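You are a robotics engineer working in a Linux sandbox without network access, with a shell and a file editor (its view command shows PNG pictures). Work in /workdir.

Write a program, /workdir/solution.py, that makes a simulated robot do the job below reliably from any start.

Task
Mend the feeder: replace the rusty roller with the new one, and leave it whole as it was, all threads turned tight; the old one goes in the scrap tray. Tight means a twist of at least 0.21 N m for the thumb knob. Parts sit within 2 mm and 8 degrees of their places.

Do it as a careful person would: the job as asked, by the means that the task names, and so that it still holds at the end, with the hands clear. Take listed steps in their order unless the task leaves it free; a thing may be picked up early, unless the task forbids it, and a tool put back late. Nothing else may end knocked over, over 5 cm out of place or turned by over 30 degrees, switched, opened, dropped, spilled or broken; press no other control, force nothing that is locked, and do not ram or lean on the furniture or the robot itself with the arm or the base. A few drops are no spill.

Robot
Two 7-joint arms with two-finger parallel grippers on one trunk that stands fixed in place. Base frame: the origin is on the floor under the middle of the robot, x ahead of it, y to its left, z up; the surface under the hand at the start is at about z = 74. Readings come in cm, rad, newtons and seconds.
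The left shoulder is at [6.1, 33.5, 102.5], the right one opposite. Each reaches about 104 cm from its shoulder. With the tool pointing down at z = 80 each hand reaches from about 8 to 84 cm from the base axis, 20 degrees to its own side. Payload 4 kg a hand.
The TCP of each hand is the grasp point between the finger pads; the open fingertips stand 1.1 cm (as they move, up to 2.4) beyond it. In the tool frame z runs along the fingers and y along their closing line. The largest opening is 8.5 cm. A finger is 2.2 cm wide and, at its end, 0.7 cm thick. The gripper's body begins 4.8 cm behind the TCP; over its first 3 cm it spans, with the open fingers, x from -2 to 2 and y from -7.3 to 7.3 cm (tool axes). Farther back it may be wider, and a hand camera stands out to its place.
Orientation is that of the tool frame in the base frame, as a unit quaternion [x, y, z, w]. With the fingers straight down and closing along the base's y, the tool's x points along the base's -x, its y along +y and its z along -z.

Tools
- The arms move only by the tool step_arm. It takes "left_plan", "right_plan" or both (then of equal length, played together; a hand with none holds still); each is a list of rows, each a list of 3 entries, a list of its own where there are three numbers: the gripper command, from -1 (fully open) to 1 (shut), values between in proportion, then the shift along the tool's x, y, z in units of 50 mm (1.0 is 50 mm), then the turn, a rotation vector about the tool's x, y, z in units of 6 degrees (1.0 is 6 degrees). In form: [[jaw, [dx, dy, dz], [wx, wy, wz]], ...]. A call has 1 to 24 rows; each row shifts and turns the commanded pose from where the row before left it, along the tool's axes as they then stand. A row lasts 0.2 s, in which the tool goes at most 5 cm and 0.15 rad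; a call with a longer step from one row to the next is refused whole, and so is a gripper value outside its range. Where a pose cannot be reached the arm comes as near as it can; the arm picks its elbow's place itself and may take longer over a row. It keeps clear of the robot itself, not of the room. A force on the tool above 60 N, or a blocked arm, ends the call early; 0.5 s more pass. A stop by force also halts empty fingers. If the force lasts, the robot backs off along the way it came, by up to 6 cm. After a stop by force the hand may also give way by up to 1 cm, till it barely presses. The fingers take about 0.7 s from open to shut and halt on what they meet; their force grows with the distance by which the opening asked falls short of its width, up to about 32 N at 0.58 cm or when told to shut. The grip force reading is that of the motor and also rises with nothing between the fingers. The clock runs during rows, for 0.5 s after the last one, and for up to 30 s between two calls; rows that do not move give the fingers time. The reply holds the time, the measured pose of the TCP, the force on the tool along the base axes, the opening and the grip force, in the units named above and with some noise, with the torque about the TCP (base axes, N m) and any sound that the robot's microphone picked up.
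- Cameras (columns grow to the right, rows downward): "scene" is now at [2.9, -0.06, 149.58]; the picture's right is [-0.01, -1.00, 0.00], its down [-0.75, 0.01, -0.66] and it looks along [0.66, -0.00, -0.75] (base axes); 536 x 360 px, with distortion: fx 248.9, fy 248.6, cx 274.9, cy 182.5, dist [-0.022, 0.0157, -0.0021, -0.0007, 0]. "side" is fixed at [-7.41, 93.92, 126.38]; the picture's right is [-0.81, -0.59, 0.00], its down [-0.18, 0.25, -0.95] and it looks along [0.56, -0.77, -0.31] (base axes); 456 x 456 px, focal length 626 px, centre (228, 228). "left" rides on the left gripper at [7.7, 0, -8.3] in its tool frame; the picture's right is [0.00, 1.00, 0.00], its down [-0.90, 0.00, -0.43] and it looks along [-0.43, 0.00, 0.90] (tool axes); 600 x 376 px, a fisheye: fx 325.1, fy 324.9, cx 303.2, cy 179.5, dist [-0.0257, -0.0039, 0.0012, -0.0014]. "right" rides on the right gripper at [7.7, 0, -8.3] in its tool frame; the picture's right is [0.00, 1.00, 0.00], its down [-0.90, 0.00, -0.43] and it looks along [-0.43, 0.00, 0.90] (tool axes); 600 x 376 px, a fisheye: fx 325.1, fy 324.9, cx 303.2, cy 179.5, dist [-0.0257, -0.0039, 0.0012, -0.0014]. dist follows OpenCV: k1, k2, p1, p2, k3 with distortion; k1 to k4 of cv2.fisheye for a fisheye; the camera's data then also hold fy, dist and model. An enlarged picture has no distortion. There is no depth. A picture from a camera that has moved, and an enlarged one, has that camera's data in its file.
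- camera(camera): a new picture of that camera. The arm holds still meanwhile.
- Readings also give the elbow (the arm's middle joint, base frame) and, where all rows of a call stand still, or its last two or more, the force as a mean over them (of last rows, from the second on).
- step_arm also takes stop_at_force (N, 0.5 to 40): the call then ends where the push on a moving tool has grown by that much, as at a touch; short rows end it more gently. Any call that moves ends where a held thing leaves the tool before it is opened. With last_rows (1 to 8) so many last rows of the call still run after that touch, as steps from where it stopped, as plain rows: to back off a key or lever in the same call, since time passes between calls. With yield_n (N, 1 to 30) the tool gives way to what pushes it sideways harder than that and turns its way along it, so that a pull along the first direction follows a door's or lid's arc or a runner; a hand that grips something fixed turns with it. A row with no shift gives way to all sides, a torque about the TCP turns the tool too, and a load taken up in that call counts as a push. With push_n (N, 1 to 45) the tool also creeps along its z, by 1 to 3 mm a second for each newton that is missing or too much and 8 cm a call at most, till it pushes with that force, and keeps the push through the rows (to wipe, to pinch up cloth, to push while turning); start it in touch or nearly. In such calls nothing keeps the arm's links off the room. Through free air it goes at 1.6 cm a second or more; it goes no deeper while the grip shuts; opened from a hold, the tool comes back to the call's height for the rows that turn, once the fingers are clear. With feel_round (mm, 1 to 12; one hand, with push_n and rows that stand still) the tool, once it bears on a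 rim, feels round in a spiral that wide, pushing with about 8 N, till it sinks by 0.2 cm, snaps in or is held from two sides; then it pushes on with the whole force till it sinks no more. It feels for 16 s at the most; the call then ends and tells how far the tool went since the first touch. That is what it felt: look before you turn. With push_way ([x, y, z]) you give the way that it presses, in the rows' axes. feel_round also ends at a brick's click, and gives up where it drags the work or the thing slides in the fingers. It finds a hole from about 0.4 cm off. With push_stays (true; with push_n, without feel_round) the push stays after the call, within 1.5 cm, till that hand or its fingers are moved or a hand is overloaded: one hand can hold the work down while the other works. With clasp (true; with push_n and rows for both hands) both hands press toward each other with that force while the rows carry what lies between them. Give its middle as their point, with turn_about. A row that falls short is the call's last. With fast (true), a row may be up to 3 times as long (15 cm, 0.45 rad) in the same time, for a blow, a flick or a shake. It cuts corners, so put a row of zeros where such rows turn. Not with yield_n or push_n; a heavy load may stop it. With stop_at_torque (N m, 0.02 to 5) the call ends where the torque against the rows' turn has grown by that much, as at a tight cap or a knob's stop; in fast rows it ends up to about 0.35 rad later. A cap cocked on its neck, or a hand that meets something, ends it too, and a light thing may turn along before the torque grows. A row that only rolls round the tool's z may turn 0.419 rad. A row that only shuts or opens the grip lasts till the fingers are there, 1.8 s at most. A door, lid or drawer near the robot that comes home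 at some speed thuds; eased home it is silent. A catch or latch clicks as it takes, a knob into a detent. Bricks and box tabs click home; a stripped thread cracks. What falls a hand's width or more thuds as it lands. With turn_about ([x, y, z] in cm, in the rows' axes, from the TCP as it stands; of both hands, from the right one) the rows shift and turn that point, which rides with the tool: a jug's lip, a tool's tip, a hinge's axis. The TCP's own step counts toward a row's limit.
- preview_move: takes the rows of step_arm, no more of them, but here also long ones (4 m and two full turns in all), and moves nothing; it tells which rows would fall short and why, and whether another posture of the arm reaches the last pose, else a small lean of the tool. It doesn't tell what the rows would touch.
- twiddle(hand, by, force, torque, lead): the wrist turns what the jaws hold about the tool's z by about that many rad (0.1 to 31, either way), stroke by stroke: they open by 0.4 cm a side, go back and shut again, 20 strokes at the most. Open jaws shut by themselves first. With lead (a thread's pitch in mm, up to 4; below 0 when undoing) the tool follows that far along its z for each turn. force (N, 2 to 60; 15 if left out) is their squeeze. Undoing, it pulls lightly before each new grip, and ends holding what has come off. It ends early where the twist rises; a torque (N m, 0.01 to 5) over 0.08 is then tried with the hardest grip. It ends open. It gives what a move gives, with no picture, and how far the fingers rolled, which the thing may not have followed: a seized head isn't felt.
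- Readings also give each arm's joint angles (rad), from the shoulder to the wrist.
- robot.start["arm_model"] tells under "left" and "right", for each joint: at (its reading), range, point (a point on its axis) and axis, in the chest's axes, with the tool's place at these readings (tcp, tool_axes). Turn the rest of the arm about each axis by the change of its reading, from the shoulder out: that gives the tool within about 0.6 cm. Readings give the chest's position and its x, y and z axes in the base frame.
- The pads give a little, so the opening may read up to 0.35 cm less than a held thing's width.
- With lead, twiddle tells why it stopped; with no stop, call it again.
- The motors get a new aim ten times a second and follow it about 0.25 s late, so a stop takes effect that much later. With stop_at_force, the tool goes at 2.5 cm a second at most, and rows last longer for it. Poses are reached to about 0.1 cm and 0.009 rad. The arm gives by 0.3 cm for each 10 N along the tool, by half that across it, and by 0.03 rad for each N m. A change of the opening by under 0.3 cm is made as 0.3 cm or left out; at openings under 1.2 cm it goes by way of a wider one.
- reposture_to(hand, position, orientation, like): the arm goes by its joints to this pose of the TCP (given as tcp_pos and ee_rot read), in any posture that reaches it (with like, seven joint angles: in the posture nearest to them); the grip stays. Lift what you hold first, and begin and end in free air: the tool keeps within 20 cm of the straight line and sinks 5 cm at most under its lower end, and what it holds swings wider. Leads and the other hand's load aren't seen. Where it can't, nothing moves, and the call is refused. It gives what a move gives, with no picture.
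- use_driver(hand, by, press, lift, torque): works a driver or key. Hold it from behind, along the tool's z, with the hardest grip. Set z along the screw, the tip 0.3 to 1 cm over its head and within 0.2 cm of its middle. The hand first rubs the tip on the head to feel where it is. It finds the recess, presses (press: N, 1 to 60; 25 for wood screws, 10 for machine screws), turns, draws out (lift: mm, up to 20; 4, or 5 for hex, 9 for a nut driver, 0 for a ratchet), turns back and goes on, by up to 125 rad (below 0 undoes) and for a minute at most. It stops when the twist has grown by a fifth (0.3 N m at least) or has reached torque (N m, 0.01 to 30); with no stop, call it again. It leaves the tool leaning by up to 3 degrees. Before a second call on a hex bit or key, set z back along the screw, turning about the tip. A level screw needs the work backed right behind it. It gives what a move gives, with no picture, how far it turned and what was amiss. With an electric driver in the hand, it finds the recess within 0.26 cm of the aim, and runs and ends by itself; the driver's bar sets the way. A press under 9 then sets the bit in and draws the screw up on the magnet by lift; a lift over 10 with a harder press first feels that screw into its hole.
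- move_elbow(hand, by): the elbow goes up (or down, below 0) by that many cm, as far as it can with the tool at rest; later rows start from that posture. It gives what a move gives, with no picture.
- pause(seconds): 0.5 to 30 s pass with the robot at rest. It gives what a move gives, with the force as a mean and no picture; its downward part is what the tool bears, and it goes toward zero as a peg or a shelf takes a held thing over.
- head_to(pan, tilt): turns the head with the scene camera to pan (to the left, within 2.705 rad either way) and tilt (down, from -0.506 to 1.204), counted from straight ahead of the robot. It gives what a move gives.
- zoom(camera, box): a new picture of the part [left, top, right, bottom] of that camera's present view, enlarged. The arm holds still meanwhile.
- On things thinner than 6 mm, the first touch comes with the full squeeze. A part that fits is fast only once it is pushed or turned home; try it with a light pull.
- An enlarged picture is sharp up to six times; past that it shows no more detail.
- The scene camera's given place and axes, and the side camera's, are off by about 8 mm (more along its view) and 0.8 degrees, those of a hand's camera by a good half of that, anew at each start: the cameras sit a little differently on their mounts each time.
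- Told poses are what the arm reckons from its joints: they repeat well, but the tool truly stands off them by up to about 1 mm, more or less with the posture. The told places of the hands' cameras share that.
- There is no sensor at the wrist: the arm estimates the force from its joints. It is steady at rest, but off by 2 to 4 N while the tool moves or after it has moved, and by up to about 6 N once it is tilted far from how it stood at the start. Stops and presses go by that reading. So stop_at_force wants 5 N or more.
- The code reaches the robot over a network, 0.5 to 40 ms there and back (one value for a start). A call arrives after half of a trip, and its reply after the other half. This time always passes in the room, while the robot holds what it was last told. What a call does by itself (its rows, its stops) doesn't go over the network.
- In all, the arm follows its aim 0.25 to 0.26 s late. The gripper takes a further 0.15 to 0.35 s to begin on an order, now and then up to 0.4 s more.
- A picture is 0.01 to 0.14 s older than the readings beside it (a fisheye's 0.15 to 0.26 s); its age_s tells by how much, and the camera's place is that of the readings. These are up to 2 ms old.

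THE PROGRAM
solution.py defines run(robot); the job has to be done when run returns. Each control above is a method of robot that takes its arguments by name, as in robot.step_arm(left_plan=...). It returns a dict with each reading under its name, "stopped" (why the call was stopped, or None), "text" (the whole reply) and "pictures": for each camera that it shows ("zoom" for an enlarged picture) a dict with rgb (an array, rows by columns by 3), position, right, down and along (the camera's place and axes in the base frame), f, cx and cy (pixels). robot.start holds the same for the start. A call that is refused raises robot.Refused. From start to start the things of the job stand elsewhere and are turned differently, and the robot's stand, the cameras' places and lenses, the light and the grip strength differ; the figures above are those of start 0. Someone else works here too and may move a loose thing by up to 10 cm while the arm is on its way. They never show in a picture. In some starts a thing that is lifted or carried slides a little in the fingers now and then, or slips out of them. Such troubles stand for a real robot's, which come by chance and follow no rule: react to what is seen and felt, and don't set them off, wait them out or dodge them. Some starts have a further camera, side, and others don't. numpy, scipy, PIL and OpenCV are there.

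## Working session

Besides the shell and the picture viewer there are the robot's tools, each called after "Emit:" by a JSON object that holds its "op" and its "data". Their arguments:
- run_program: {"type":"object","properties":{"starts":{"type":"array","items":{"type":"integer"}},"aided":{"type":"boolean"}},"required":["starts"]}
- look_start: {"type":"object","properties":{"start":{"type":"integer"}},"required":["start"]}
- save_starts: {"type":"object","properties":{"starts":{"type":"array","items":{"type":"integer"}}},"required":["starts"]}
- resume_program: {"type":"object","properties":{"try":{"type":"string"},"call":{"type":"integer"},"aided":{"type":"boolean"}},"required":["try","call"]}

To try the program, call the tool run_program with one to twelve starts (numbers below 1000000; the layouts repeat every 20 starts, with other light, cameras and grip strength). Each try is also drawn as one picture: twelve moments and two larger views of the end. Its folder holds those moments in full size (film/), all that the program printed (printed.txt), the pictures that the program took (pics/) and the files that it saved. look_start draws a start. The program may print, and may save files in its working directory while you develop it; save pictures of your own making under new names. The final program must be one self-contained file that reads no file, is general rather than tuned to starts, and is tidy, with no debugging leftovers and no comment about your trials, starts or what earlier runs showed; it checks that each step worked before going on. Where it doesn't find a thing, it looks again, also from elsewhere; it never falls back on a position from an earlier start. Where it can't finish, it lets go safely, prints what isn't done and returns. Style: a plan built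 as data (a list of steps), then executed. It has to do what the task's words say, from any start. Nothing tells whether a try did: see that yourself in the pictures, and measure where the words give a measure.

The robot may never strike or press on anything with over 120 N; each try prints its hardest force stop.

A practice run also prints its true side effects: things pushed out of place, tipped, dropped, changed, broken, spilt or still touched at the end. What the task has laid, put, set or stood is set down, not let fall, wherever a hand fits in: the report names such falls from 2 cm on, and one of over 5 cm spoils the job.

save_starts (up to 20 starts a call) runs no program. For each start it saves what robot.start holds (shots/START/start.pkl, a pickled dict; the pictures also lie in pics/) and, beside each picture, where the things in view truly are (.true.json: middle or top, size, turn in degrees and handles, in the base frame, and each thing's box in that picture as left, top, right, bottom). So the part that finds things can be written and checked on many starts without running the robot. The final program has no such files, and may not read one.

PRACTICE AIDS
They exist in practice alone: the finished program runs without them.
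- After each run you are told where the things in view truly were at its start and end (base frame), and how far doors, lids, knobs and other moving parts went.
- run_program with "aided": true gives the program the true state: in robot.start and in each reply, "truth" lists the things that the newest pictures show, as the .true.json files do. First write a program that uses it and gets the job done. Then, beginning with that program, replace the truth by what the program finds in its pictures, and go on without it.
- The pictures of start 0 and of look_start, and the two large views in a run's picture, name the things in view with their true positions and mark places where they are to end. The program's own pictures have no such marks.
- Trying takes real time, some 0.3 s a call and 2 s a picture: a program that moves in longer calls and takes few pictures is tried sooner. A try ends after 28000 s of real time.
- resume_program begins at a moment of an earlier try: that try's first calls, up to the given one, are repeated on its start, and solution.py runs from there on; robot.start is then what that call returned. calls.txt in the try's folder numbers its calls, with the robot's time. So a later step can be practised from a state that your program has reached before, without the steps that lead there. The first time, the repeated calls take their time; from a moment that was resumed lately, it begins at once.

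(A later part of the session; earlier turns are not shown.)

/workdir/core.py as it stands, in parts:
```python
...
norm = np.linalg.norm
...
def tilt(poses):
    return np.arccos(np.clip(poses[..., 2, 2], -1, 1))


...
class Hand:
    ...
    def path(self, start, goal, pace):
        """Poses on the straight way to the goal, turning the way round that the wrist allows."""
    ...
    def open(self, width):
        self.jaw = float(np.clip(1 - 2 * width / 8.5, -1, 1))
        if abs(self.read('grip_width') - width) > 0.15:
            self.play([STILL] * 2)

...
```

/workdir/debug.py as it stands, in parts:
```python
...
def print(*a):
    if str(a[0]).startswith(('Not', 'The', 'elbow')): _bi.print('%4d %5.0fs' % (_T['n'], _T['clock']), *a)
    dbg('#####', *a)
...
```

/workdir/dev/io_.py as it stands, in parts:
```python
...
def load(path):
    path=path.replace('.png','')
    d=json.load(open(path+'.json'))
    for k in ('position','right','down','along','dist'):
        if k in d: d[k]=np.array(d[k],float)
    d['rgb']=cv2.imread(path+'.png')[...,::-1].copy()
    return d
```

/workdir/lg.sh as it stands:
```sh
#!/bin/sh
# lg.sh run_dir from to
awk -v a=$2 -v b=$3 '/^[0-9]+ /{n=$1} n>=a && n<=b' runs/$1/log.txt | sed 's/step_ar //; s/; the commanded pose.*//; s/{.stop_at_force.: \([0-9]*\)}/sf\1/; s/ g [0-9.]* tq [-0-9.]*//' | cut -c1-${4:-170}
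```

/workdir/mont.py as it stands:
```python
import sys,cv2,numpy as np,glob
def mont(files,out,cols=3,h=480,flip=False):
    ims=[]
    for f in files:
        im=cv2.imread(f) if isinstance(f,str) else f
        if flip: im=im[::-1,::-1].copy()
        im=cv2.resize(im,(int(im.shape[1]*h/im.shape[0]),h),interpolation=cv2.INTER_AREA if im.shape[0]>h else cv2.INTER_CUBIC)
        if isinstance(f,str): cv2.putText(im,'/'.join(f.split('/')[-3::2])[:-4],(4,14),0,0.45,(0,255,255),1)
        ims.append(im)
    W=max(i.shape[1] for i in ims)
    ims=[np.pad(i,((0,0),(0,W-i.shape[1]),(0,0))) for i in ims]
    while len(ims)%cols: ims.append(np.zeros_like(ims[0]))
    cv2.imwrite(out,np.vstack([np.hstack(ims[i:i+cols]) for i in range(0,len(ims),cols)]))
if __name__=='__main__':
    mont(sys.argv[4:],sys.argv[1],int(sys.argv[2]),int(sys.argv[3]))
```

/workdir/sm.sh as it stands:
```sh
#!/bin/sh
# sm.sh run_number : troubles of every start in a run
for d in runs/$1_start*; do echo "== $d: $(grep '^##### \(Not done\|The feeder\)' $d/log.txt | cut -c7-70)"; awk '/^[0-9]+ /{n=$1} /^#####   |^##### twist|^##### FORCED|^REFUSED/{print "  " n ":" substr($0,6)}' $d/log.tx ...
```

Emit:
{"op": "run_program", "data": {"starts": [40,41,42,43,44,45,46,47,48,49,50,51], "aided": true}}

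```text
start 40: the program ran to its end; ended at 908 s after 310 calls; force stops 0; side effects: none; picture: runs/021_start40/film.png
truly, at the start (base frame, cm): new roller middle [77.4, -18.7, 74.7], turned 84.0 degrees; keeper bar middle [61.3, -1.0, 81.3], turned -90.0 degrees; thumb knob middle [61.3, -5.8, 82.5], turned -90.0 degrees; rusty roller middle [61.3, -1.0, 80.1], turned -90.0 degrees; scrap tray top [63.1, 25.0, 74.4], turned -90.0 degrees; scrap tray middle [63.1, 25.0, 75.4], turned -90.0 degrees
truly, at the end (base frame, cm): new roller middle [77.4, -18.7, 74.7], turned 84.0 degrees; keeper bar middle [61.3, -1.0, 81.3], turned -90.0 degrees; thumb knob middle [18.7, -0.7, 5.4], turned -45.0 degrees; rusty roller middle [61.3, -1.0, 80.1], turned -90.0 degrees; scrap tray top [63.1, 25.0, 74.4], turned -90.0 degrees; drilled pipe middle [58.6, 47.5, 77.4], turned -90.0 degrees; scrap tray middle [63.1, 25.0, 75.4], turned -90.0 degrees; clamp strap middle [69.0, 40.0, 74.5], turned -90.0 degrees; clamp strap middle [69.0, 45.5, 74.5], turned -90.0 degrees; vee block middle [69.1, 51.5, 75.7], turned -90.0 degrees; vee block middle [69.1, 57.5, 75.7], turned -90.0 degrees
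 310   908s Not done: put the knob aside; put the bar aside; see how the shaft is turned; put the rusty roller in the scrap tray; put the new roller on the shaft; put the bar back; put the knob back and turn it tight; take the hands away
 310   908s elbow min -37.9 real 1038 s

start 41: the program ran to its end; ended at 1141 s after 400 calls; force stops 0; side effects: none; picture: runs/021_start41/film.png
truly, at the start (base frame, cm): new roller middle [66.5, -28.0, 74.7], turned -153.0 degrees; keeper bar middle [56.3, -11.0, 81.3], turned -90.0 degrees; thumb knob middle [56.3, -15.8, 82.5], turned -90.0 degrees; rusty roller middle [56.3, -11.0, 80.1], turned -90.0 degrees; scrap tray top [58.1, 15.0, 74.4], turned -90.0 degrees; scrap tray middle [58.1, 15.0, 75.4], turned -90.0 degrees; drilled pipe middle [53.6, 37.5, 77.4], turned -90.0 degrees; clamp strap middle [64.0, 30.0, 74.5], turned -90.0 degrees; leaflet middle [79.8, -0.4, 87.3], turned -85.0 degrees; clamp strap middle [64.0, 35.5, 74.5], turned -90.0 degrees
truly, at the end (base frame, cm): new roller middle [56.3, -11.0, 80.1], turned -180.0 degrees; keeper bar middle [56.3, -11.0, 81.3], turned -90.0 degrees; thumb knob middle [56.3, -15.8, 82.5], turned -67.0 degrees; rusty roller middle [58.2, 15.0, 75.1], turned -150.0 degrees; scrap tray top [58.2, 15.0, 74.4], turned -89.0 degrees; drilled pipe middle [53.6, 37.5, 77.4], turned -90.0 degrees; clamp strap middle [64.0, 35.5, 74.5], turned -90.0 degrees; vee block middle [64.1, 41.5, 75.7], turned -90.0 degrees; clamp strap middle [64.0, 30.0, 74.5], turned -90.0 degrees; vee block middle [64.1, 47.5, 75.7], turned -90.0 degrees; scrap tray middle [58.2, 15.0, 75.4], turned -89.0 degrees
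 400  1141s The feeder is mended.
 400  1141s elbow min -39.31 real 1018 s

start 42: the program ran to its end; ended at 2892 s after 527 calls; force stops 0; side effects: wd knob on the floor; picture: runs/021_start42/film.png
truly, at the start (base frame, cm): new roller middle [37.8, -29.2, 74.7], turned 97.0 degrees; keeper bar middle [56.3, -11.0, 81.3], turned -90.0 degrees; thumb knob middle [56.3, -15.8, 82.5], turned -90.0 degrees; rusty roller middle [56.3, -11.0, 80.1], turned -90.0 degrees; scrap tray top [58.1, 15.0, 74.4], turned -90.0 degrees; scrap tray middle [58.1, 15.0, 75.4], turned -90.0 degrees; drilled pipe middle [53.6, 37.5, 77.4], turned -90.0 degrees; clamp strap middle [64.0, 30.0, 74.5], turned -90.0 degrees
truly, at the end (base frame, cm): new roller middle [37.8, -29.2, 74.7], turned 97.0 degrees; keeper bar middle [56.3, -11.0, 81.3], turned -90.0 degrees; thumb knob middle [-299.0, -55.8, 1.5], turned 176.0 degrees; rusty roller middle [56.3, -11.0, 80.1], turned -90.0 degrees; scrap tray top [58.1, 15.0, 74.4], turned -90.0 degrees; drilled pipe middle [53.6, 37.5, 77.4], turned -90.0 degrees; clamp strap middle [64.0, 35.5, 74.5], turned -90.0 degrees; vee block middle [64.1, 41.5, 75.7], turned -90.0 degrees; clamp strap middle [64.0, 30.0, 74.5], turned -90.0 degrees; vee block middle [64.1, 47.5, 75.7], turned -90.0 degrees; scrap tray middle [58.1, 15.0, 75.4], turned -90.0 degrees
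 527  2892s Not done: put the knob aside; put the bar aside; see how the shaft is turned; put the rusty roller in the scrap tray; put the new roller on the shaft; put the bar back; put the knob back and turn it tight; take the hands away
 527  2892s elbow min -43.12 real 2140 s

start 43: the program ran to its end; ended at 984 s after 229 calls; force stops 0; side effects: none; picture: runs/021_start43/film.png
truly, at the start (base frame, cm): new roller middle [46.7, -29.8, 74.7], turned -7.0 degrees; keeper bar middle [56.3, -16.0, 81.3], turned -90.0 degrees; thumb knob middle [56.3, -20.8, 82.5], turned -90.0 degrees; rusty roller middle [56.3, -16.0, 80.1], turned -90.0 degrees; scrap tray top [58.1, 10.0, 74.4], turned -90.0 degrees; scrap tray middle [58.1, 10.0, 75.4], turned -90.0 degrees; drilled pipe middle [53.6, 32.5, 77.4], turned -90.0 degrees; clamp strap middle [64.0, 25.0, 74.5], turned -90.0 degrees; clamp strap middle [64.0, 30.5, 74.5], turned -90.0 degrees; vee block middle [64.1, 36.5, 75.7], turned -90.0 degrees
truly, at the end (base frame, cm): new roller middle [46.7, -29.8, 74.7], turned -7.0 degrees; keeper bar middle [60.6, -16.9, 80.3], turned -52.0 degrees; thumb knob middle [43.9, -14.0, 74.8], turned -3.0 degrees; rusty roller middle [56.3, -16.0, 80.1], turned -91.0 degrees; scrap tray top [58.1, 10.0, 74.4], turned -90.0 degrees; drilled pipe middle [53.6, 32.5, 77.4], turned -90.0 degrees; vee block middle [64.1, 36.5, 75.7], turned -90.0 degrees; vee block middle [64.1, 42.5, 75.7], turned -90.0 degrees; clamp strap middle [64.0, 30.5, 74.5], turned -90.0 degrees; clamp strap middle [64.0, 25.0, 74.5], turned -90.0 degrees; scrap tray middle [58.1, 10.0, 75.4], turned -90.0 degrees
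 229   984s Not done: put the bar aside; see how the shaft is turned; put the rusty roller in the scrap tray; put the new roller on the shaft; put the bar back; put the knob back and turn it tight; take the hands away
 229   984s elbow min -41.51 real 1291 s

start 44: the program ran to its end; ended at 971 s after 339 calls; force stops 0; side effects: none; picture: runs/021_start44/film.png
truly, at the start (base frame, cm): new roller middle [58.6, -20.7, 74.7], turned 150.0 degrees; keeper bar middle [51.3, -6.0, 81.3], turned -90.0 degrees; thumb knob middle [51.3, -10.8, 82.5], turned -90.0 degrees; rusty roller middle [51.3, -6.0, 80.1], turned -90.0 degrees; scrap tray top [53.1, 20.0, 74.4], turned -90.0 degrees; scrap tray middle [53.1, 20.0, 75.4], turned -90.0 degrees; leaflet middle [78.9, -6.6, 87.3], turned -77.0 degrees; drilled pipe middle [48.6, 42.5, 77.4], turned -90.0 degrees; clamp strap middle [59.0, 35.0, 74.5], turned -90.0 degrees
truly, at the end (base frame, cm): new roller middle [51.3, -6.0, 80.1], turned 0.0 degrees; keeper bar middle [51.3, -5.9, 81.3], turned -90.0 degrees; thumb knob middle [51.3, -10.8, 82.5], turned -92.0 degrees; rusty roller middle [53.1, 19.9, 75.1], turned 0.0 degrees; scrap tray top [53.1, 20.0, 74.4], turned -90.0 degrees; drilled pipe middle [48.6, 42.5, 77.4], turned -90.0 degrees; clamp strap middle [59.0, 35.0, 74.5], turned -90.0 degrees; clamp strap middle [59.0, 40.5, 74.5], turned -90.0 degrees; scrap tray middle [53.1, 20.0, 75.4], turned -90.0 degrees; vee block middle [59.1, 46.5, 75.7], turned -90.0 degrees; vee block middle [59.1, 52.5, 75.7], turned -90.0 degrees
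 339   970s The feeder is mended.
 339   970s elbow min -48.61 real 866 s

start 45: the program ran to its end; ended at 1155 s after 350 calls; force stops 0; side effects: none; picture: runs/021_start45/film.png
truly, at the start (base frame, cm): new roller middle [57.9, -26.5, 74.7], turned 154.0 degrees; keeper bar middle [61.3, -16.0, 81.3], turned -90.0 degrees; thumb knob middle [61.3, -20.8, 82.5], turned -90.0 degrees; rusty roller middle [61.3, -16.0, 80.1], turned -90.0 degrees; scrap tray top [63.1, 10.0, 74.4], turned -90.0 degrees; scrap tray middle [63.1, 10.0, 75.4], turned -90.0 degrees
truly, at the end (base frame, cm): 
 350  1154s Not done: put the bar back; put the knob back and turn it tight; take the hands away
 350  1154s elbow min -39.41 real 1434 s

start 46: the program ran to its end; ended at 1008 s after 396 calls; force stops 0; side effects: wd knob on the floor; picture: runs/021_start46/film.png
truly, at the start (base frame, cm): new roller middle [73.6, -14.6, 74.7], turned -88.0 degrees; keeper bar middle [66.3, -1.0, 81.3], turned -90.0 degrees; thumb knob middle [66.3, -5.8, 82.5], turned -90.0 degrees; rusty roller middle [66.3, -1.0, 80.1], turned -90.0 degrees; scrap tray top [68.1, 25.0, 74.4], turned -90.0 degrees; scrap tray middle [68.1, 25.0, 75.4], turned -90.0 degrees
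truly, at the end (base frame, cm): new roller middle [66.3, -1.0, 80.1], turned -90.0 degrees; keeper bar middle [66.3, -1.0, 81.3], turned -90.0 degrees; thumb knob middle [-438.6, 280.5, 0.8], turned -94.0 degrees; rusty roller middle [68.1, 25.0, 75.1], turned -105.0 degrees; scrap tray top [68.1, 25.0, 74.4], turned -90.0 degrees; drilled pipe middle [63.6, 47.5, 77.4], turned -90.0 degrees; scrap tray middle [68.1, 25.0, 75.4], turned -90.0 degrees; clamp strap middle [74.0, 40.0, 74.5], turned -90.0 degrees; clamp strap middle [74.0, 45.5, 74.5], turned -90.0 degrees; vee block middle [74.1, 51.5, 75.7], turned -90.0 degrees; vee block middle [74.1, 57.5, 75.7], turned -90.0 degrees
 396  1008s Not done: put the knob back and turn it tight; take the hands away
 396  1008s elbow min -37.38 real 945 s

start 47: the program ran to its end; ended at 1275 s after 419 calls; force stops 0; side effects: none; picture: runs/021_start47/film.png
truly, at the start (base frame, cm): new roller middle [56.4, -27.4, 74.7], turned -23.0 degrees; keeper bar middle [61.3, -11.0, 81.3], turned -90.0 degrees; thumb knob middle [61.3, -15.8, 82.5], turned -90.0 degrees; rusty roller middle [61.3, -11.0, 80.1], turned -90.0 degrees; scrap tray top [63.1, 15.0, 74.4], turned -90.0 degrees; scrap tray middle [63.1, 15.0, 75.4], turned -90.0 degrees; drilled pipe middle [58.6, 37.5, 77.4], turned -90.0 degrees; clamp strap middle [69.0, 30.0, 74.5], turned -90.0 degrees
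truly, at the end (base frame, cm): new roller middle [56.4, -27.4, 74.7], turned -23.0 degrees; keeper bar middle [61.3, -11.0, 81.3], turned -90.0 degrees; thumb knob middle [-51.9, -45.0, 1.5], turned 169.0 degrees; rusty roller middle [61.3, -11.0, 80.1], turned -90.0 degrees; scrap tray top [63.1, 15.0, 74.4], turned -90.0 degrees; drilled pipe middle [58.6, 37.5, 77.4], turned -90.0 degrees; clamp strap middle [69.0, 35.5, 74.5], turned -90.0 degrees; vee block middle [69.1, 41.5, 75.7], turned -90.0 degrees; clamp strap middle [69.0, 30.0, 74.5], turned -90.0 degrees; vee block middle [69.1, 47.5, 75.7], turned -90.0 degrees; scrap tray middle [63.1, 15.0, 75.4], turned -90.0 degrees
 419  1275s Not done: put the knob aside; put the bar aside; see how the shaft is turned; put the rusty roller in the scrap tray; put the new roller on the shaft; put the bar back; put the knob back and turn it tight; take the hands away
 419  1275s elbow min -39.31 real 1191 s

start 48: the program ran to its end; ended at 1178 s after 438 calls; force stops 0; side effects: none; picture: runs/021_start48/film.png
truly, at the start (base frame, cm): new roller middle [74.3, -32.6, 74.7], turned -162.0 degrees; keeper bar middle [66.3, -11.0, 81.3], turned -90.0 degrees; thumb knob middle [66.3, -15.8, 82.5], turned -90.0 degrees; rusty roller middle [66.3, -11.0, 80.1], turned -90.0 degrees; scrap tray top [68.1, 15.0, 74.4], turned -90.0 degrees; scrap tray middle [68.1, 15.0, 75.4], turned -90.0 degrees; drilled pipe middle [63.6, 37.5, 77.4], turned -90.0 degrees
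truly, at the end (base frame, cm): new roller middle [66.3, -11.0, 80.1], turned 90.0 degrees; keeper bar middle [66.3, -10.9, 81.3], turned -90.0 degrees; thumb knob middle [66.3, -15.8, 82.5], turned -24.0 degrees; rusty roller middle [68.1, 14.9, 75.1], turned -60.0 degrees; scrap tray top [68.1, 15.0, 74.4], turned -90.0 degrees; drilled pipe middle [63.6, 37.5, 77.4], turned -90.0 degrees; clamp strap middle [74.0, 35.5, 74.5], turned -90.0 degrees; vee block middle [74.1, 41.5, 75.7], turned -90.0 degrees; clamp strap middle [74.0, 30.0, 74.5], turned -90.0 degrees; scrap tray middle [68.1, 15.0, 75.4], turned -90.0 degrees; vee block middle [74.1, 47.5, 75.7], turned -90.0 degrees
 438  1178s The feeder is mended.
 438  1178s elbow min -41.61 real 1041 s

start 49: the program ran to its end; ended at 1076 s after 278 calls; force stops 0; side effects: none; picture: runs/021_start49/film.png
truly, at the start (base frame, cm): new roller middle [34.2, -17.9, 74.7], turned -55.0 degrees; keeper bar middle [51.3, -11.0, 81.3], turned -90.0 degrees; thumb knob middle [51.3, -15.8, 82.5], turned -90.0 degrees; rusty roller middle [51.3, -11.0, 80.1], turned -90.0 degrees; scrap tray top [53.1, 15.0, 74.4], turned -90.0 degrees; scrap tray middle [53.1, 15.0, 75.4], turned -90.0 degrees; clamp strap middle [59.0, 30.0, 74.5], turned -90.0 degrees; drilled pipe middle [48.6, 37.5, 77.4], turned -90.0 degrees; leaflet middle [79.0, 1.2, 87.3], turned -106.0 degrees; clamp strap middle [59.0, 35.5, 74.5], turned -90.0 degrees
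truly, at the end (base frame, cm): 
 278  1076s Not done: put the bar aside; see how the shaft is turned; put the rusty roller in the scrap tray; put the new roller on the shaft; put the bar back; put the knob back and turn it tight; take the hands away
 278  1076s elbow min -41.42 real 1371 s

start 50: the program ran to its end; ended at 1454 s after 466 calls; force stops 0; side effects: none; picture: runs/021_start50/film.png
truly, at the start (base frame, cm): new roller middle [67.0, -14.7, 74.7], turned -165.0 degrees; keeper bar middle [56.3, -1.0, 81.3], turned -90.0 degrees; thumb knob middle [56.3, -5.8, 82.5], turned -90.0 degrees; rusty roller middle [56.3, -1.0, 80.1], turned -90.0 degrees; scrap tray top [46.5, 0.5, 74.4], turned -109.0 degrees; scrap tray middle [46.5, 0.5, 75.4], turned -109.0 degrees; drilled pipe middle [53.6, 47.5, 77.4], turned -90.0 degrees
truly, at the end (base frame, cm): new roller middle [56.3, -1.0, 80.1], turned 0.0 degrees; keeper bar middle [60.4, -2.3, 79.8], turned -56.0 degrees; thumb knob middle [46.5, -14.2, 74.8], turned -49.0 degrees; rusty roller middle [46.5, 0.5, 75.1], turned -120.0 degrees; scrap tray top [46.5, 0.5, 74.4], turned -109.0 degrees; drilled pipe middle [53.6, 47.5, 77.4], turned -90.0 degrees; clamp strap middle [64.0, 40.0, 74.5], turned -90.0 degrees; clamp strap middle [64.0, 45.5, 74.5], turned -90.0 degrees; vee block middle [64.1, 51.5, 75.7], turned -90.0 degrees; vee block middle [64.1, 57.5, 75.7], turned -90.0 degrees; scrap tray middle [46.5, 0.5, 75.4], turned -109.0 degrees
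 466  1454s Not done: put the bar back; put the knob back and turn it tight; take the hands away
 466  1454s elbow min -41.4 real 1640 s

start 51: the program ran to its end; ended at 1182 s after 505 calls; force stops 0; side effects: wd knob is still touched; picture: runs/021_start51/film.png
truly, at the start (base frame, cm): new roller middle [56.0, -27.1, 74.7], turned 155.0 degrees; keeper bar middle [51.3, -1.0, 81.3], turned -90.0 degrees; thumb knob middle [51.3, -5.8, 82.5], turned -90.0 degrees; rusty roller middle [51.3, -1.0, 80.1], turned -90.0 degrees; scrap tray top [53.1, 25.0, 74.4], turned -90.0 degrees; scrap tray middle [53.1, 25.0, 75.4], turned -90.0 degrees; leaflet middle [75.0, -2.6, 87.3], turned -89.0 degrees; clamp strap middle [59.0, 40.0, 74.5], turned -90.0 degrees
truly, at the end (base frame, cm): new roller middle [51.3, -1.0, 80.1], turned 90.0 degrees; keeper bar middle [51.3, -1.0, 81.3], turned -90.0 degrees; thumb knob middle [44.4, -14.1, 79.2], turned -75.0 degrees; rusty roller middle [53.3, 24.9, 75.1], turned -120.0 degrees; scrap tray top [53.1, 25.0, 74.4], turned -90.0 degrees; leaflet middle [75.0, -2.6, 87.3], turned -89.0 degrees; scrap tray middle [53.1, 25.0, 75.4], turned -90.0 degrees
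 505  1182s Not done: put the knob back and turn it tight; take the hands away
 505  1182s elbow min -39.71 real 1056 s
```

```bash
cd /workdir && ./sm.sh 021 90 | awk '{k=$0; sub(/^ *[0-9]+: */,"",k); if (k==p) {c++} else {if (c) print "      x" c+1; c=0; print}; p=k}' | grep -v "has slipped" | cut -c1-100 | head -230
```

```text
== runs/021_start40: Not done: put the knob aside; put the bar aside; see how the sha
  41: FORCED DROP knob  [48.9  -3.28 81.63]
  57: FORCED DROP knob  [49.32 -1.07 81.31]
      x2
  84:   the knob is not where it was
      x22
== runs/021_start41: The feeder is mended.
  44: FORCED DROP knob  [ 49.41 -10.52  84.99]
  55:   the fingers met something on their way to the knob
  72: FORCED DROP knob wild [43.68 -6.77 85.58]
  106: FORCED DROP bar wild [41.27  7.54 84.96]
  122: FORCED DROP bar  [41.58  7.46 81.19]
  182: FORCED DROP new roller  [ 66.67 -27.95  81.04]
  189:   the left arm did not get there: out of reach
  205: FORCED DROP new roller wild [ 66.96 -27.87  88.68]
  224: FORCED DROP bar  [ 56.34 -10.87  88.12]
  242: FORCED DROP bar wild [ 55.86 -10.57  91.93]
  270:   the knob is not where it was
  286: FORCED DROP knob wild [43.29 -7.98 83.44]
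  295:   the knob is not where it was
  304:   the fingers met something on their way to the knob
      x3
  341: FORCED DROP knob wild [ 44.64 -11.92  85.35]
  397: twist 0.42
== runs/021_start42: Not done: put the knob aside; put the bar aside; see how the sha
  39: FORCED DROP knob  [ 56.31 -15.84  90.01]
  59:   the knob does not come off
      x17
  264: FORCED DROP knob wild [ 56.89 -16.36  94.08]
  274:   the knob is not where it was
      x25
== runs/021_start43: Not done: put the bar aside; see how the shaft is turned; put th
  46: FORCED DROP knob  [ 47.81 -16.08  84.06]
  63: FORCED DROP knob wild [ 46.89 -16.62  84.85]
  73:   the knob is not where it was
  88: FORCED DROP knob  [ 43.93 -13.91  81.44]
  120: FORCED DROP bar wild [ 55.87 -15.92  91.78]
  127:   the bar cannot be gripped as it lies
      x24
== runs/021_start44: The feeder is mended.
  58: FORCED DROP bar  [37.11 12.49 81.2 ]
  73: FORCED DROP bar wild [37.88 12.99 84.89]
  112: FORCED DROP rusty roller wild [51.92 -5.82 90.05]
  129: FORCED DROP rusty roller  [52.11 10.77 86.69]
  167: FORCED DROP new roller wild [ 58.83 -19.86  84.67]
  183: FORCED DROP new roller  [52.09 -8.47 88.18]
  234: FORCED DROP knob  [45.5  -6.4  85.34]
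  251: FORCED DROP knob  [49.65 -9.55 88.1 ]
  336: twist 0.39
== runs/021_start45: Not done: put the bar back; put the knob back and turn it tight;
  42: FORCED DROP knob  [ 49.98 -10.37  81.22]
  75: FORCED DROP bar  [46.69  4.25 81.4 ]
  92: FORCED DROP bar wild [46.1   3.39 84.71]
  132: FORCED DROP rusty roller wild [ 61.25 -14.18  88.98]
  135:   the scrap tray is not where it was
  178: FORCED DROP new roller wild [ 57.26 -26.25  86.99]
  194: FORCED DROP new roller wild [ 52.29 -24.73  84.66]
  228: FORCED DROP bar wild [55.58 -7.49 88.49]
  247: FORCED DROP bar wild [ 60.87 -15.75  91.87]
  253:   the bar cannot be gripped as it lies
      x23
== runs/021_start46: Not done: put the knob back and turn it tight; take the hands aw
  40: FORCED DROP knob  [53.89 -3.35 81.43]
  72: FORCED DROP bar wild [66.26 -0.41 89.91]
  97: FORCED DROP rusty roller  [66.1  -0.67 86.59]
  114: FORCED DROP rusty roller  [67.45 16.62 86.7 ]
  176: FORCED DROP bar  [58.51  2.47 85.54]
  205:   the knob is not where it was
      x2
  226: FORCED DROP knob  [64.85 -5.29 88.92]
  241: FORCED DROP knob wild [59.48 -4.05 84.95]
  247:   the knob cannot be gripped as it lies
      x7
  312:   the knob is not where it was
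  321:   the knob cannot be gripped as it lies
      x13
== runs/021_start47: Not done: put the knob aside; put the bar aside; see how the sha
  43: FORCED DROP knob wild [ 56.71 -14.13  90.46]
  55:   the knob is not where it was
      x24
== runs/021_start48: The feeder is mended.
  42: FORCED DROP knob  [55.8  -4.23 81.5 ]
  58: FORCED DROP knob  [55.45 -4.   81.35]
  74: FORCED DROP knob  [54.7  -2.62 81.54]
  115:   the knob is not where it was
  147: FORCED DROP bar wild [ 51.08 -18.39  84.96]
  166: FORCED DROP bar wild [ 50.95 -18.51  84.85]
  204: FORCED DROP rusty roller  [ 66.03 -10.63  86.66]
  229: FORCED DROP rusty roller  [67.73 15.08 81.64]
  272: FORCED DROP new roller wild [ 70.68 -24.07  91.97]
  289: FORCED DROP new roller wild [ 68.86 -16.59  91.94]
  327: FORCED DROP bar  [ 51.24 -17.92  81.21]
  343: FORCED DROP bar  [ 66.36 -11.03  88.07]
  379: FORCED DROP knob wild [ 65.78 -15.97  93.36]
  435: twist 0.52
== runs/021_start49: Not done: put the bar aside; see how the shaft is turned; put th
  41: FORCED DROP knob  [43.7  -8.9  84.41]
  50:   the knob is not where it was
      x2
  85: FORCED DROP knob wild [39.54 -6.92 84.69]
  93:   the knob is not where it was
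  110: FORCED DROP knob wild [39.3  -4.17 85.  ]
  134:   the knob is not where it was
  165: FORCED DROP bar  [46.77 -4.8  85.96]
  183: FORCED DROP bar wild [ 3.770e+01 -1.000e-02  8.496e+01]
  189:   the bar cannot be gripped as it lies
      x23
== runs/021_start50: Not done: put the bar back; put the knob back and turn it tight;
  40: FORCED DROP knob  [ 48.42 -12.75  82.96]
  63:   the knob is not where it was
  76: FORCED DROP knob  [ 46.55 -14.32  81.08]
  111: FORCED DROP bar wild [46.38  8.09 88.34]
  127: FORCED DROP bar  [38.57 14.89 84.65]
  167: FORCED DROP rusty roller wild [46.68 -0.36 85.14]
  187: FORCED DROP rusty roller  [46.34  0.46 80.16]
  227: FORCED DROP new roller wild [61.94 -7.5  91.42]
  245: FORCED DROP new roller  [57.16 -6.36 88.06]
  292: FORCED DROP bar wild [36.32 15.99 84.77]
  308: FORCED DROP bar  [56.4  -0.96 88.  ]
  314:   the bar cannot be gripped as it lies
  327:   the fingers have missed the bar
  333:   the bar cannot be gripped as it lies
      x2
  349:   the bar is not where it was
      x2
  363:   the bar cannot be gripped as it lies
      x3
  386:   the bar is not where it was
  391:   the bar cannot be gripped as it lies
  399:   the bar is not where it was
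  404:   the bar cannot be gripped as it lies
      x2
  418:   the bar is not where it was
  422:   the bar cannot be gripped as it lies
  429:   the bar is not where it was
  433:   the bar cannot be gripped as it lies
  440:   the bar is not where it was
  452:   the fingers have missed the bar
  458:   the bar cannot be gripped as it lies
      x2
== runs/021_start51: Not done: put the knob back and turn it tight; take the hands aw
  40: FORCED DROP knob  [40.19 -6.72 81.29]
  57: FORCED DROP knob wild [40.91 -4.32 85.13]
  74: FORCED DROP knob wild [40.22 -8.29 85.14]
  85:   the fingers met something on their way to the knob
      x2
  103:   the knob cannot be gripped as it lies
  116:   the fingers met something on their way to the knob
      x2
  133:   the knob cannot be gripped as it lies
  142:   the fingers met something on their way to the knob
  148:   the knob cannot be gripped as it lies
  156:   the fingers met something on their way to the knob
      x2
  175:   the knob cannot be gripped as it lies
      x2
  188:   the fingers met something on their way to the knob
      x2
  204:   the knob cannot be gripped as it lies
  212:   the fingers met something on their way to the knob
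      x2
  247:   the knob is not where it was
  280: FORCED DROP bar wild [47.09  1.95 90.02]
  297: FORCED DROP bar wild [39.07  4.49 84.65]
  306:   the bar is not where it was
  369: FORCED DROP new roller  [51.34 -0.89 86.63]
  388: FORCED DROP new roller  [51.05 -0.09 86.82]
  421: FORCED DROP bar  [35.72  6.98 81.22]
  439: FORCED DROP bar wild [37.15  6.37 88.4 ]
  471: FORCED DROP knob wild [40.74 -7.19 84.86]
  490: FORCED DROP knob wild [52.21 -6.06 93.08]
  505:   the knob cannot be set down as it is held
```

```bash
cd /workdir && cat > dev/recs.py <<'E'
import sys, glob, pickle; sys.path[:0]=['/workdir']
from core import *
for d in sorted(glob.glob(f'/workdir/runs/{sys.argv[1]}_start*')):
    recs = pickle.load(open(d+'/rec.pkl','rb')) or []
    last=None; out=[]
    for r in recs:
        pose,q=r['out']; t=r['truth']
        if t:
            e=norm(pose[:3,3]-t['centre']); tt=t['tilt']; mt=np.degrees(tilt(pose))
            if r['part']!='knob': tt=min(tt,180-tt); mt=min(mt,180-mt)
            good=e<0.35 and abs(tt-mt)<6
            if good and q>0.55: continue
            s='%d %s q%.2f e%.1f tilt %.0f/%.0f %s'%(r['n'],r['part'][:5],q,e,mt,tt,pose[:3,3].round(0))
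        else: s='%d %s q%.2f NOTRUTH tilt %.0f %s'%(r['n'],r['part'][:5],q,np.degrees(tilt(pose)),pose[:3,3].round(0))
        key=(r['part'],tuple((pose[:3,3]/3).round(0)))
        if key!=last: out.append(s)
        last=key
    print(d[-11:], len(recs), '|', ' ; '.join(out[:9]))
E
python3 dev/recs.py 021; for s in 40 42 46 47; do grep -h "REC knob\|ERR knob\|FORCED" runs/021_start$s/log.txt | awk '/FORCED/{c=0} c++<4' | tail -8 | cut -c1-130; echo; done
```

```text
021_start40 52 | 63 knob q0.70 e0.7 tilt 90/90 [50.  0. 75.] ; 76 knob q0.19 e85.0 tilt 13/180 [60. 21. 77.] ; 80 knob q0.61 NOTRUTH tilt 112 [64. 19. 75.] ; 89 knob q0.23 e83.6 tilt 0/180 [60. 21. 75.] ; 91 knob q0.56 NOTRUTH tilt 66 [60. 23. 79.] ; 101 knob q0.19 e83.7 tilt 0/180 [60. 21. 75.] ; 103 knob q0.35 e86.3 tilt 70/180 [60. 21. 78.] ; 105 knob q0.60 NOTRUTH tilt 112 [62. 19. 75.] ; 113 knob q0.21 e83.7 tilt 0/180 [60. 21. 75.]
021_start41 16 | 60 knob q0.53 e0.5 tilt 7/180 [50. -4. 74.] ; 78 knob q0.65 NOTRUTH tilt 2 [52. 11. 74.] ; 274 knob q0.54 e0.4 tilt 176/180 [44. -7. 75.] ; 331 knob q0.65 e0.4 tilt 90/90 [ 43. -12.  76.]
021_start42 62 | 271 knob q0.60 e367.8 tilt 76/90 [54. 14. 76.] ; 278 knob q0.18 e367.6 tilt 0/90 [55. 10. 75.] ; 280 knob q0.34 e368.0 tilt 72/90 [55. 10. 78.] ; 282 knob q0.60 e369.0 tilt 69/90 [57.  9. 75.] ; 291 knob q0.22 e367.5 tilt 0/90 [55. 11. 75.] ; 293 knob q0.57 e368.5 tilt 66/90 [55. 12. 79.] ; 304 knob q0.59 e368.8 tilt 70/90 [57.  9. 75.] ; 312 knob q0.17 e367.5 tilt 0/90 [55. 11. 75.] ; 314 knob q0.58 e368.7 tilt 66/90 [55. 13. 79.]
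021_start43 28 | 70 knob q0.54 NOTRUTH tilt 0 [ 51. -15.  75.]
021_start44 10 | 190 new r q0.79 NOTRUTH tilt 0 [ 57. -18.  75.]
021_start45 33 | 253 bar q0.89 NOTRUTH tilt 0 [ 66. -17.  79.] ; 270 bar q0.83 NOTRUTH tilt 86 [ 68. -18.  79.] ; 275 bar q0.89 NOTRUTH tilt 0 [ 66. -17.  79.] ; 292 bar q0.57 NOTRUTH tilt 86 [ 69. -21.  80.] ; 297 bar q0.90 NOTRUTH tilt 0 [ 66. -17.  79.] ; 314 bar q0.86 NOTRUTH tilt 86 [ 69. -20.  83.] ; 319 bar q0.89 NOTRUTH tilt 0 [ 66. -17.  79.] ; 336 bar q0.57 NOTRUTH tilt 86 [ 68. -18.  79.] ; 341 bar q0.89 NOTRUTH tilt 0 [ 66. -17.  79.]
021_start46 51 | 46 knob q0.60 e0.4 tilt 2/180 [54. -8. 74.] ; 209 knob q0.54 e0.4 tilt 8/180 [54. -3. 74.] ; 247 knob q0.62 e576.8 tilt 69/180 [72. 23. 76.] ; 251 knob q0.54 e572.0 tilt 105/180 [71. 31. 76.] ; 256 knob q0.59 e575.2 tilt 66/180 [69. 20. 76.] ; 262 knob q0.42 e574.0 tilt 60/180 [69. 23. 74.] ; 264 knob q0.59 e575.4 tilt 66/180 [69. 20. 76.] ; 270 knob q0.49 e571.7 tilt 69/180 [70. 30. 76.] ; 272 knob q0.20 e573.5 tilt 17/180 [71. 30. 79.]
021_start47 112 | 49 knob q0.23 e146.0 tilt 93/90 [59. 11. 78.] ; 51 knob q0.55 e146.8 tilt 76/90 [59. 14. 77.] ; 59 knob q0.18 e145.3 tilt 0/90 [60. 11. 75.] ; 61 knob q0.42 e146.0 tilt 92/90 [60. 10. 78.] ; 63 knob q0.43 e148.8 tilt 107/90 [64.  9. 77.] ; 66 knob q0.40 e150.7 tilt 67/90 [62. 21. 76.] ; 68 knob q0.56 e148.0 tilt 68/90 [60. 15. 78.] ; 75 knob q0.18 e145.0 tilt 0/90 [60. 10. 75.] ; 77 knob q0.42 e146.0 tilt 91/90 [60. 10. 78.]
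021_start48 19 | 211 rusty q0.27 e52.9 tilt 82/0 [76. 41. 76.] ; 214 rusty q0.35 e52.4 tilt 79/0 [76. 40. 77.] ; 216 rusty q0.45 e54.3 tilt 84/0 [76. 42. 77.] ; 296 new r q0.12 e5.0 tilt 18/29 [ 72. -16.  81.] ; 299 new r q0.59 e0.4 tilt 21/29 [ 69. -13.  80.]
021_start49 30 | 47 knob q0.62 NOTRUTH tilt 180 [46.  2. 75.] ; 54 knob q0.63 NOTRUTH tilt 179 [44. 10. 75.] ; 75 knob q0.84 e0.6 tilt 90/90 [40. -4. 75.] ; 98 knob q0.56 NOTRUTH tilt 180 [40. -5. 75.] ; 116 knob q0.60 NOTRUTH tilt 179 [ 42. -17.  75.] ; 172 bar q0.76 NOTRUTH tilt 0 [36. -7. 74.] ; 189 bar q0.87 NOTRUTH tilt 90 [35.  2. 75.] ; 193 bar q0.89 NOTRUTH tilt 81 [35.  1. 75.] ; 201 bar q0.89 NOTRUTH tilt 90 [35.  2. 75.]
021_start50 38 | 314 bar q0.82 e6.5 tilt 89/90 [66. -3. 76.] ; 333 bar q0.81 e6.0 tilt 71/90 [66. -2. 77.] ; 337 bar q0.45 e8.2 tilt 86/90 [66.  1. 75.] ; 340 bar q0.80 e4.6 tilt 83/90 [62. -3. 76.] ; 344 bar q0.78 e7.5 tilt 88/90 [65. -3. 74.] ; 354 bar q0.84 e7.0 tilt 85/90 [65. -1. 75.] ; 363 bar q0.80 e6.4 tilt 71/90 [66. -2. 77.] ; 368 bar q0.40 e8.6 tilt 89/90 [66.  1. 74.] ; 371 bar q0.80 e5.0 tilt 83/90 [62. -3. 75.]
021_start51 37 | 63 knob q0.62 NOTRUTH tilt 179 [40. -8. 75.] ; 100 knob q0.50 e0.3 tilt 0/0 [47. -5. 75.] ; 376 new r q0.42 e3.6 tilt 90/62 [49. -1. 82.]
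##### FORCED DROP knob  [48.9  -3.28 81.63]
     REC knob q 0.61 [49.68  0.87 74.9 ] yaw -0.9 tilt 179.6 | true ([49.6, 0.7, 74.8], 10.0, 180)
     ERR knob [0.08 0.17 0.1 ] yaw 0.1 true [49.6, 0.7, 74.8] 10.0 tilt 180
     ERR knob [0.07 0.15 0.04] yaw 0.1 true [49.6, 0.7, 74.8] 10.0 tilt 180
##### FORCED DROP knob  [49.32 -1.07 81.31]
     REC knob q 0.70 [49.58  0.37 75.3 ] yaw -4.0 tilt 89.5 | true ([49.6, -0.3, 75.5], -4.0, 90)
     ERR knob [ 0.02  0.65 -0.03] yaw -0.2 true [49.6, -0.3, 75.5] -4.0 tilt 90
     ERR knob [0.08 0.66 0.06] yaw -0.2 true [49.6, -0.3, 75.5] -4.0 tilt 90

##### FORCED DROP knob  [ 56.31 -15.84  90.01]
     REC knob q 0.71 [ 56.26 -15.66  83.22] yaw -5.7 tilt 0.9 | true ([56.3, -15.8, 83.1], 41.0, 0)
     ERR knob [-0.04  0.14  0.12] yaw 0.3 true [56.3, -15.8, 83.1] 41.0 tilt 0
     ERR knob [-0.05  0.15  0.1 ] yaw 0.0 true [56.3, -15.8, 83.1] 41.0 tilt 0
##### FORCED DROP knob wild [ 56.89 -16.36  94.08]
     REC knob q 0.60 [54.34 14.02 75.99] yaw 29.1 tilt 76.2 | true ([-299.0, -55.8, 1.5], 176.0, 90)
     ERR knob [353.34  69.82  74.49] yaw 0.3 true [-299.0, -55.8, 1.5] 176.0 tilt 90
     ERR knob [353.34  69.82  74.49] yaw 0.3 true [-299.0, -55.8, 1.5] 176.0 tilt 90

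##### FORCED DROP knob  [64.85 -5.29 88.92]
     REC knob q 0.59 [59.96 -4.9  74.97] yaw 1.8 tilt 179.6 | true ([59.9, -5.0, 74.8], -58.0, 180)
     ERR knob [0.06 0.1  0.17] yaw -0.2 true [59.9, -5.0, 74.8] -58.0 tilt 180
     ERR knob [-0.09  0.22  0.16] yaw -0.4 true [59.9, -5.0, 74.8] -58.0 tilt 180
##### FORCED DROP knob wild [59.48 -4.05 84.95]
     REC knob q 0.62 [72.09 22.93 75.55] yaw -17.8 tilt 68.9 | true ([-438.6, 280.5, 0.8], -94.0, 180)
     ERR knob [ 510.69 -257.57   74.75] yaw 0.2 true [-438.6, 280.5, 0.8] -94.0 tilt 180
     REC knob q 0.54 [70.53 30.92 76.26] yaw 0.2 tilt 104.5 | true ([-438.6, 280.5, 0.8], -94.0, 180)

     ERR knob [ 0.19 -0.1   0.11] yaw -0.3 true [61.3, -15.8, 82.5] -90.0 tilt 0
     ERR knob [ 0.18 -0.09  0.22] yaw -0.3 true [61.3, -15.8, 82.5] -90.0 tilt 0
     ERR knob [ 0.07 -0.03  0.13] yaw -0.4 true [61.3, -15.7, 88.2] 19.0 tilt 0
##### FORCED DROP knob wild [ 56.71 -14.13  90.46]
     REC knob q 0.23 [59.19 10.54 78.18] yaw -98.4 tilt 92.9 | true ([-51.9, -45.0, 1.5], 169.0, 90)
     REC knob q 0.55 [59.48 13.84 76.91] yaw 27.0 tilt 75.7 | true ([-51.9, -45.0, 1.5], 169.0, 90)
     ERR knob [111.38  58.84  75.41] yaw 0.3 true [-51.9, -45.0, 1.5] 169.0 tilt 90
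```

```bash
cd /workdir && ./lg.sh 021_start40 58 74 150 | grep -v "fit red"; cd runs/021_start40; ls fit_0[4-7]*; python3 ../../mont.py ../../v/a.png 4 400 fit_047_244.jpg fit_050_1.jpg fit_063_244.jpg fit_066_1.jpg ../021_start41/fit_060_1.jpg ../021_start41/fit_331_244.jpg ../021_start49/fit_075_244.jpg ../021_start42/fit_271_244.jpg
```

```text
58 317s l 2  [49.32 -1.06 81.32] yaw 59.6 [ 0.9 -0.2] F [-1.6, -0.8, -0.4] w 0.0 j7 1.3 el 16  
#####   the knob has slipped out of the fingers
59 319s l 2  [49.32 -1.06 81.32] yaw 59.6 [ 0.9 -0.2] F [-1.5, -1.0, -0.5] w 0.8 j7 1.3 el 16  
60 323s l 19  [44.05 35.6  97.01] yaw 89.8 [ 0. -0.] F [-0.6, -1.1, -0.2] w 0.8 j7 1.7 el 34  
61 zoom scene
     spots knob [array([50.2, -0.2, 74.8])]
62 327s l 18  [47.43  0.99 84.1 ] yaw 157.0 [0.  0.2] F [-2.8, -1.4, -1.3] w 0.8 j7 -0.1 el 14  
63 zoom left
     REC knob q 0.70 [49.58  0.37 75.3 ] yaw -4.0 tilt 89.5 | true ([49.6, -0.3, 75.5], -4.0, 90)
     ERR knob [ 0.02  0.65 -0.03] yaw -0.2 true [49.6, -0.3, 75.5] -4.0 tilt 90
     best_grip 12 ('left', array([-0.42,  0.  ,  2.21]), array([ 0.7 ,  0.  , -0.71]))
64 333s l 20  [49.25 -1.44 81.31] yaw 87.6 [44.6 -4.8] F [-2.5, 0.1, -1.1] w 0.8 j7 0.7 el -0  
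65 334s l 2  [49.25 -1.44 81.31] yaw 87.6 [44.6 -4.8] F [-2.7, 0.3, -1.0] w 3.68 j7 0.7 el -0  
66 zoom left
     ERR knob [0.08 0.66 0.06] yaw -0.2 true [49.6, -0.3, 75.5] -4.0 tilt 90
67 335s l 3  [49.37 -1.44 78.93] yaw 85.7 [45.  -6.3] F [-2.5, 0.2, -0.5] w 3.68 j7 0.7 el -1  
68 337s l 7 sf8 [49.44 -1.53 76.91] yaw 85.7 [45.  -6.3] F [-2.5, -1.2, -1.0] w 3.68 j7 0.7 el -1  
69 339s l 2  [49.45 -1.53 76.9 ] yaw 86.1 [45.  -5.9] F [-1.9, -0.1, -1.1] w 2.92 j7 0.7 el -1  
70 340s l 4  [49.5  -1.55 78.32] yaw 86.2 [45.1 -6. ] F [-2.9, 0.0, -0.2] w 2.92 j7 0.7 el -1  
71 342s l 7  [49.51 -1.55 81.4 ] yaw 86.1 [45.4 -6. ] F [-1.0, 0.3, -0.7] w 0.0 j7 0.7 el -0 stopped in row 6 (left hand): the held thing left the too
#####   the knob has slipped out of the fingers
72 343s l 2  [49.51 -1.55 81.4 ] yaw 86.1 [45.4 -6. ] F [-1.0, 0.2, -0.8] w 0.8 j7 0.7 el -0  ['heard: thud']
73 347s l 19  [43.97 35.48 96.95] yaw 89.8 [ 0.2 -0. ] F [-1.0, -0.3, -1.9] w 0.8 j7 1.7 el 34  
74 zoom scene
     spots knob []
     spots knob [array([60.8, 21. , 74.8]), array([60.8, 30. , 74.8]), array([67.5, 30.2, 74.8])]
fit_040_1.jpg
fit_047_1.jpg
fit_047_244.jpg
fit_050_1.jpg
fit_056_1.jpg
fit_063_1.jpg
fit_063_244.jpg
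fit_066_1.jpg
fit_076_1.jpg
fit_076_244.jpg
fit_078_1.jpg
fit_078_244.jpg
```

View /workdir/v/a.png

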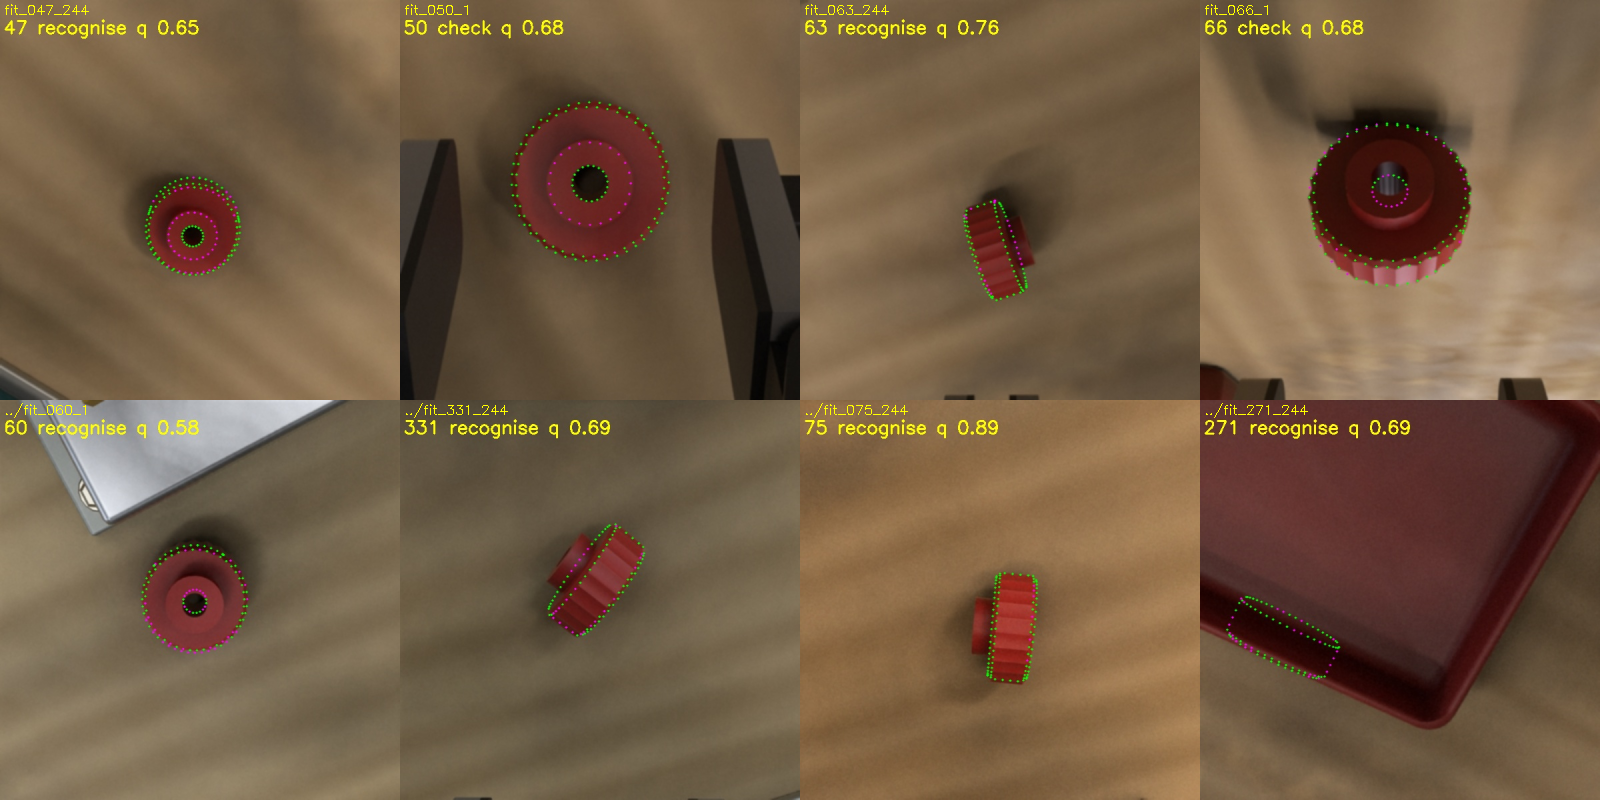

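```bash
cd /workdir && for s in 43:127 45:253 45:270 50:314 50:327 49:189; do grep -A6 "^${s#*:} zoom" runs/021_start${s%:*}/log.txt | grep "REC\|best" | cut -c1-150; done; cd runs; ls 021_start50/fit_3[1-3]*; python3 ../mont.py ../v/a.png 3 500 021_start43/fit_127_1.jpg 021_start45/fit_253_1.jpg 021_start45/fit_270_1.jpg 021_start50/fit_314_1.jpg 021_start50/fit_32[0-2]_1.jpg 021_start49/fit_189_1.jpg
```

```text
     REC bar q 0.80 [ 60.63 -17.03  80.22] yaw 127.9 tilt 42.6 | true ([60.6, -16.9, 80.3], -52.0, 137)
     best_grip 12 None
     best_grip 1164 None
     REC bar q 0.89 [ 65.93 -17.35  78.97] yaw 117.0 tilt 0.2 | true None
     best_grip 1 None
     best_grip 1164 None
     REC bar q 0.83 [ 68.14 -18.17  79.1 ] yaw 104.4 tilt 86.4 | true None
     best_grip 1 None
     best_grip 1164 None
     REC bar q 0.82 [65.53 -3.43 75.91] yaw 96.7 tilt 91.1 | true ([60.4, -2.3, 79.8], -56.0, 90)
     best_grip 1 None
     REC bar q 0.87 [34.78  1.52 75.17] yaw 123.4 tilt 89.9 | true None
     best_grip 12 None
     best_grip 1164 None
021_start50/fit_314_1.jpg
021_start50/fit_314_2484.jpg
021_start50/fit_314_36.jpg
021_start50/fit_319_1.jpg
021_start50/fit_319_2484.jpg
021_start50/fit_319_36.jpg
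021_start50/fit_324_3.jpg
021_start50/fit_333_1.jpg
021_start50/fit_333_2484.jpg
021_start50/fit_333_36.jpg
021_start50/fit_337_1.jpg
021_start50/fit_337_2484.jpg
021_start50/fit_337_36.jpg[ WARN:0@0.023] global loadsave.cpp:275 findDecoder imread_('021_start50/fit_32[0-2]_1.jpg'): can't open/read file: check file path/integrity
Traceback (most recent call last):
  File "/workdir/runs/../mont.py", line 15, in <module>
    mont(sys.argv[4:],sys.argv[1],int(sys.argv[2]),int(sys.argv[3]))
    ~~~~^^^^^^^^^^^^^^^^^^^^^^^^^^^^^^^^^^^^^^^^^^^^^^^^^^^^^^^^^^^^
  File "/workdir/runs/../mont.py", line 7, in mont
    im=cv2.resize(im,(int(im.shape[1]*h/im.shape[0]),h),interpolation=cv2.INTER_AREA if im.shape[0]>h else cv2.INTER_CUBIC)
                          ^^^^^^^^
AttributeError: 'NoneType' object has no attribute 'shape'
```

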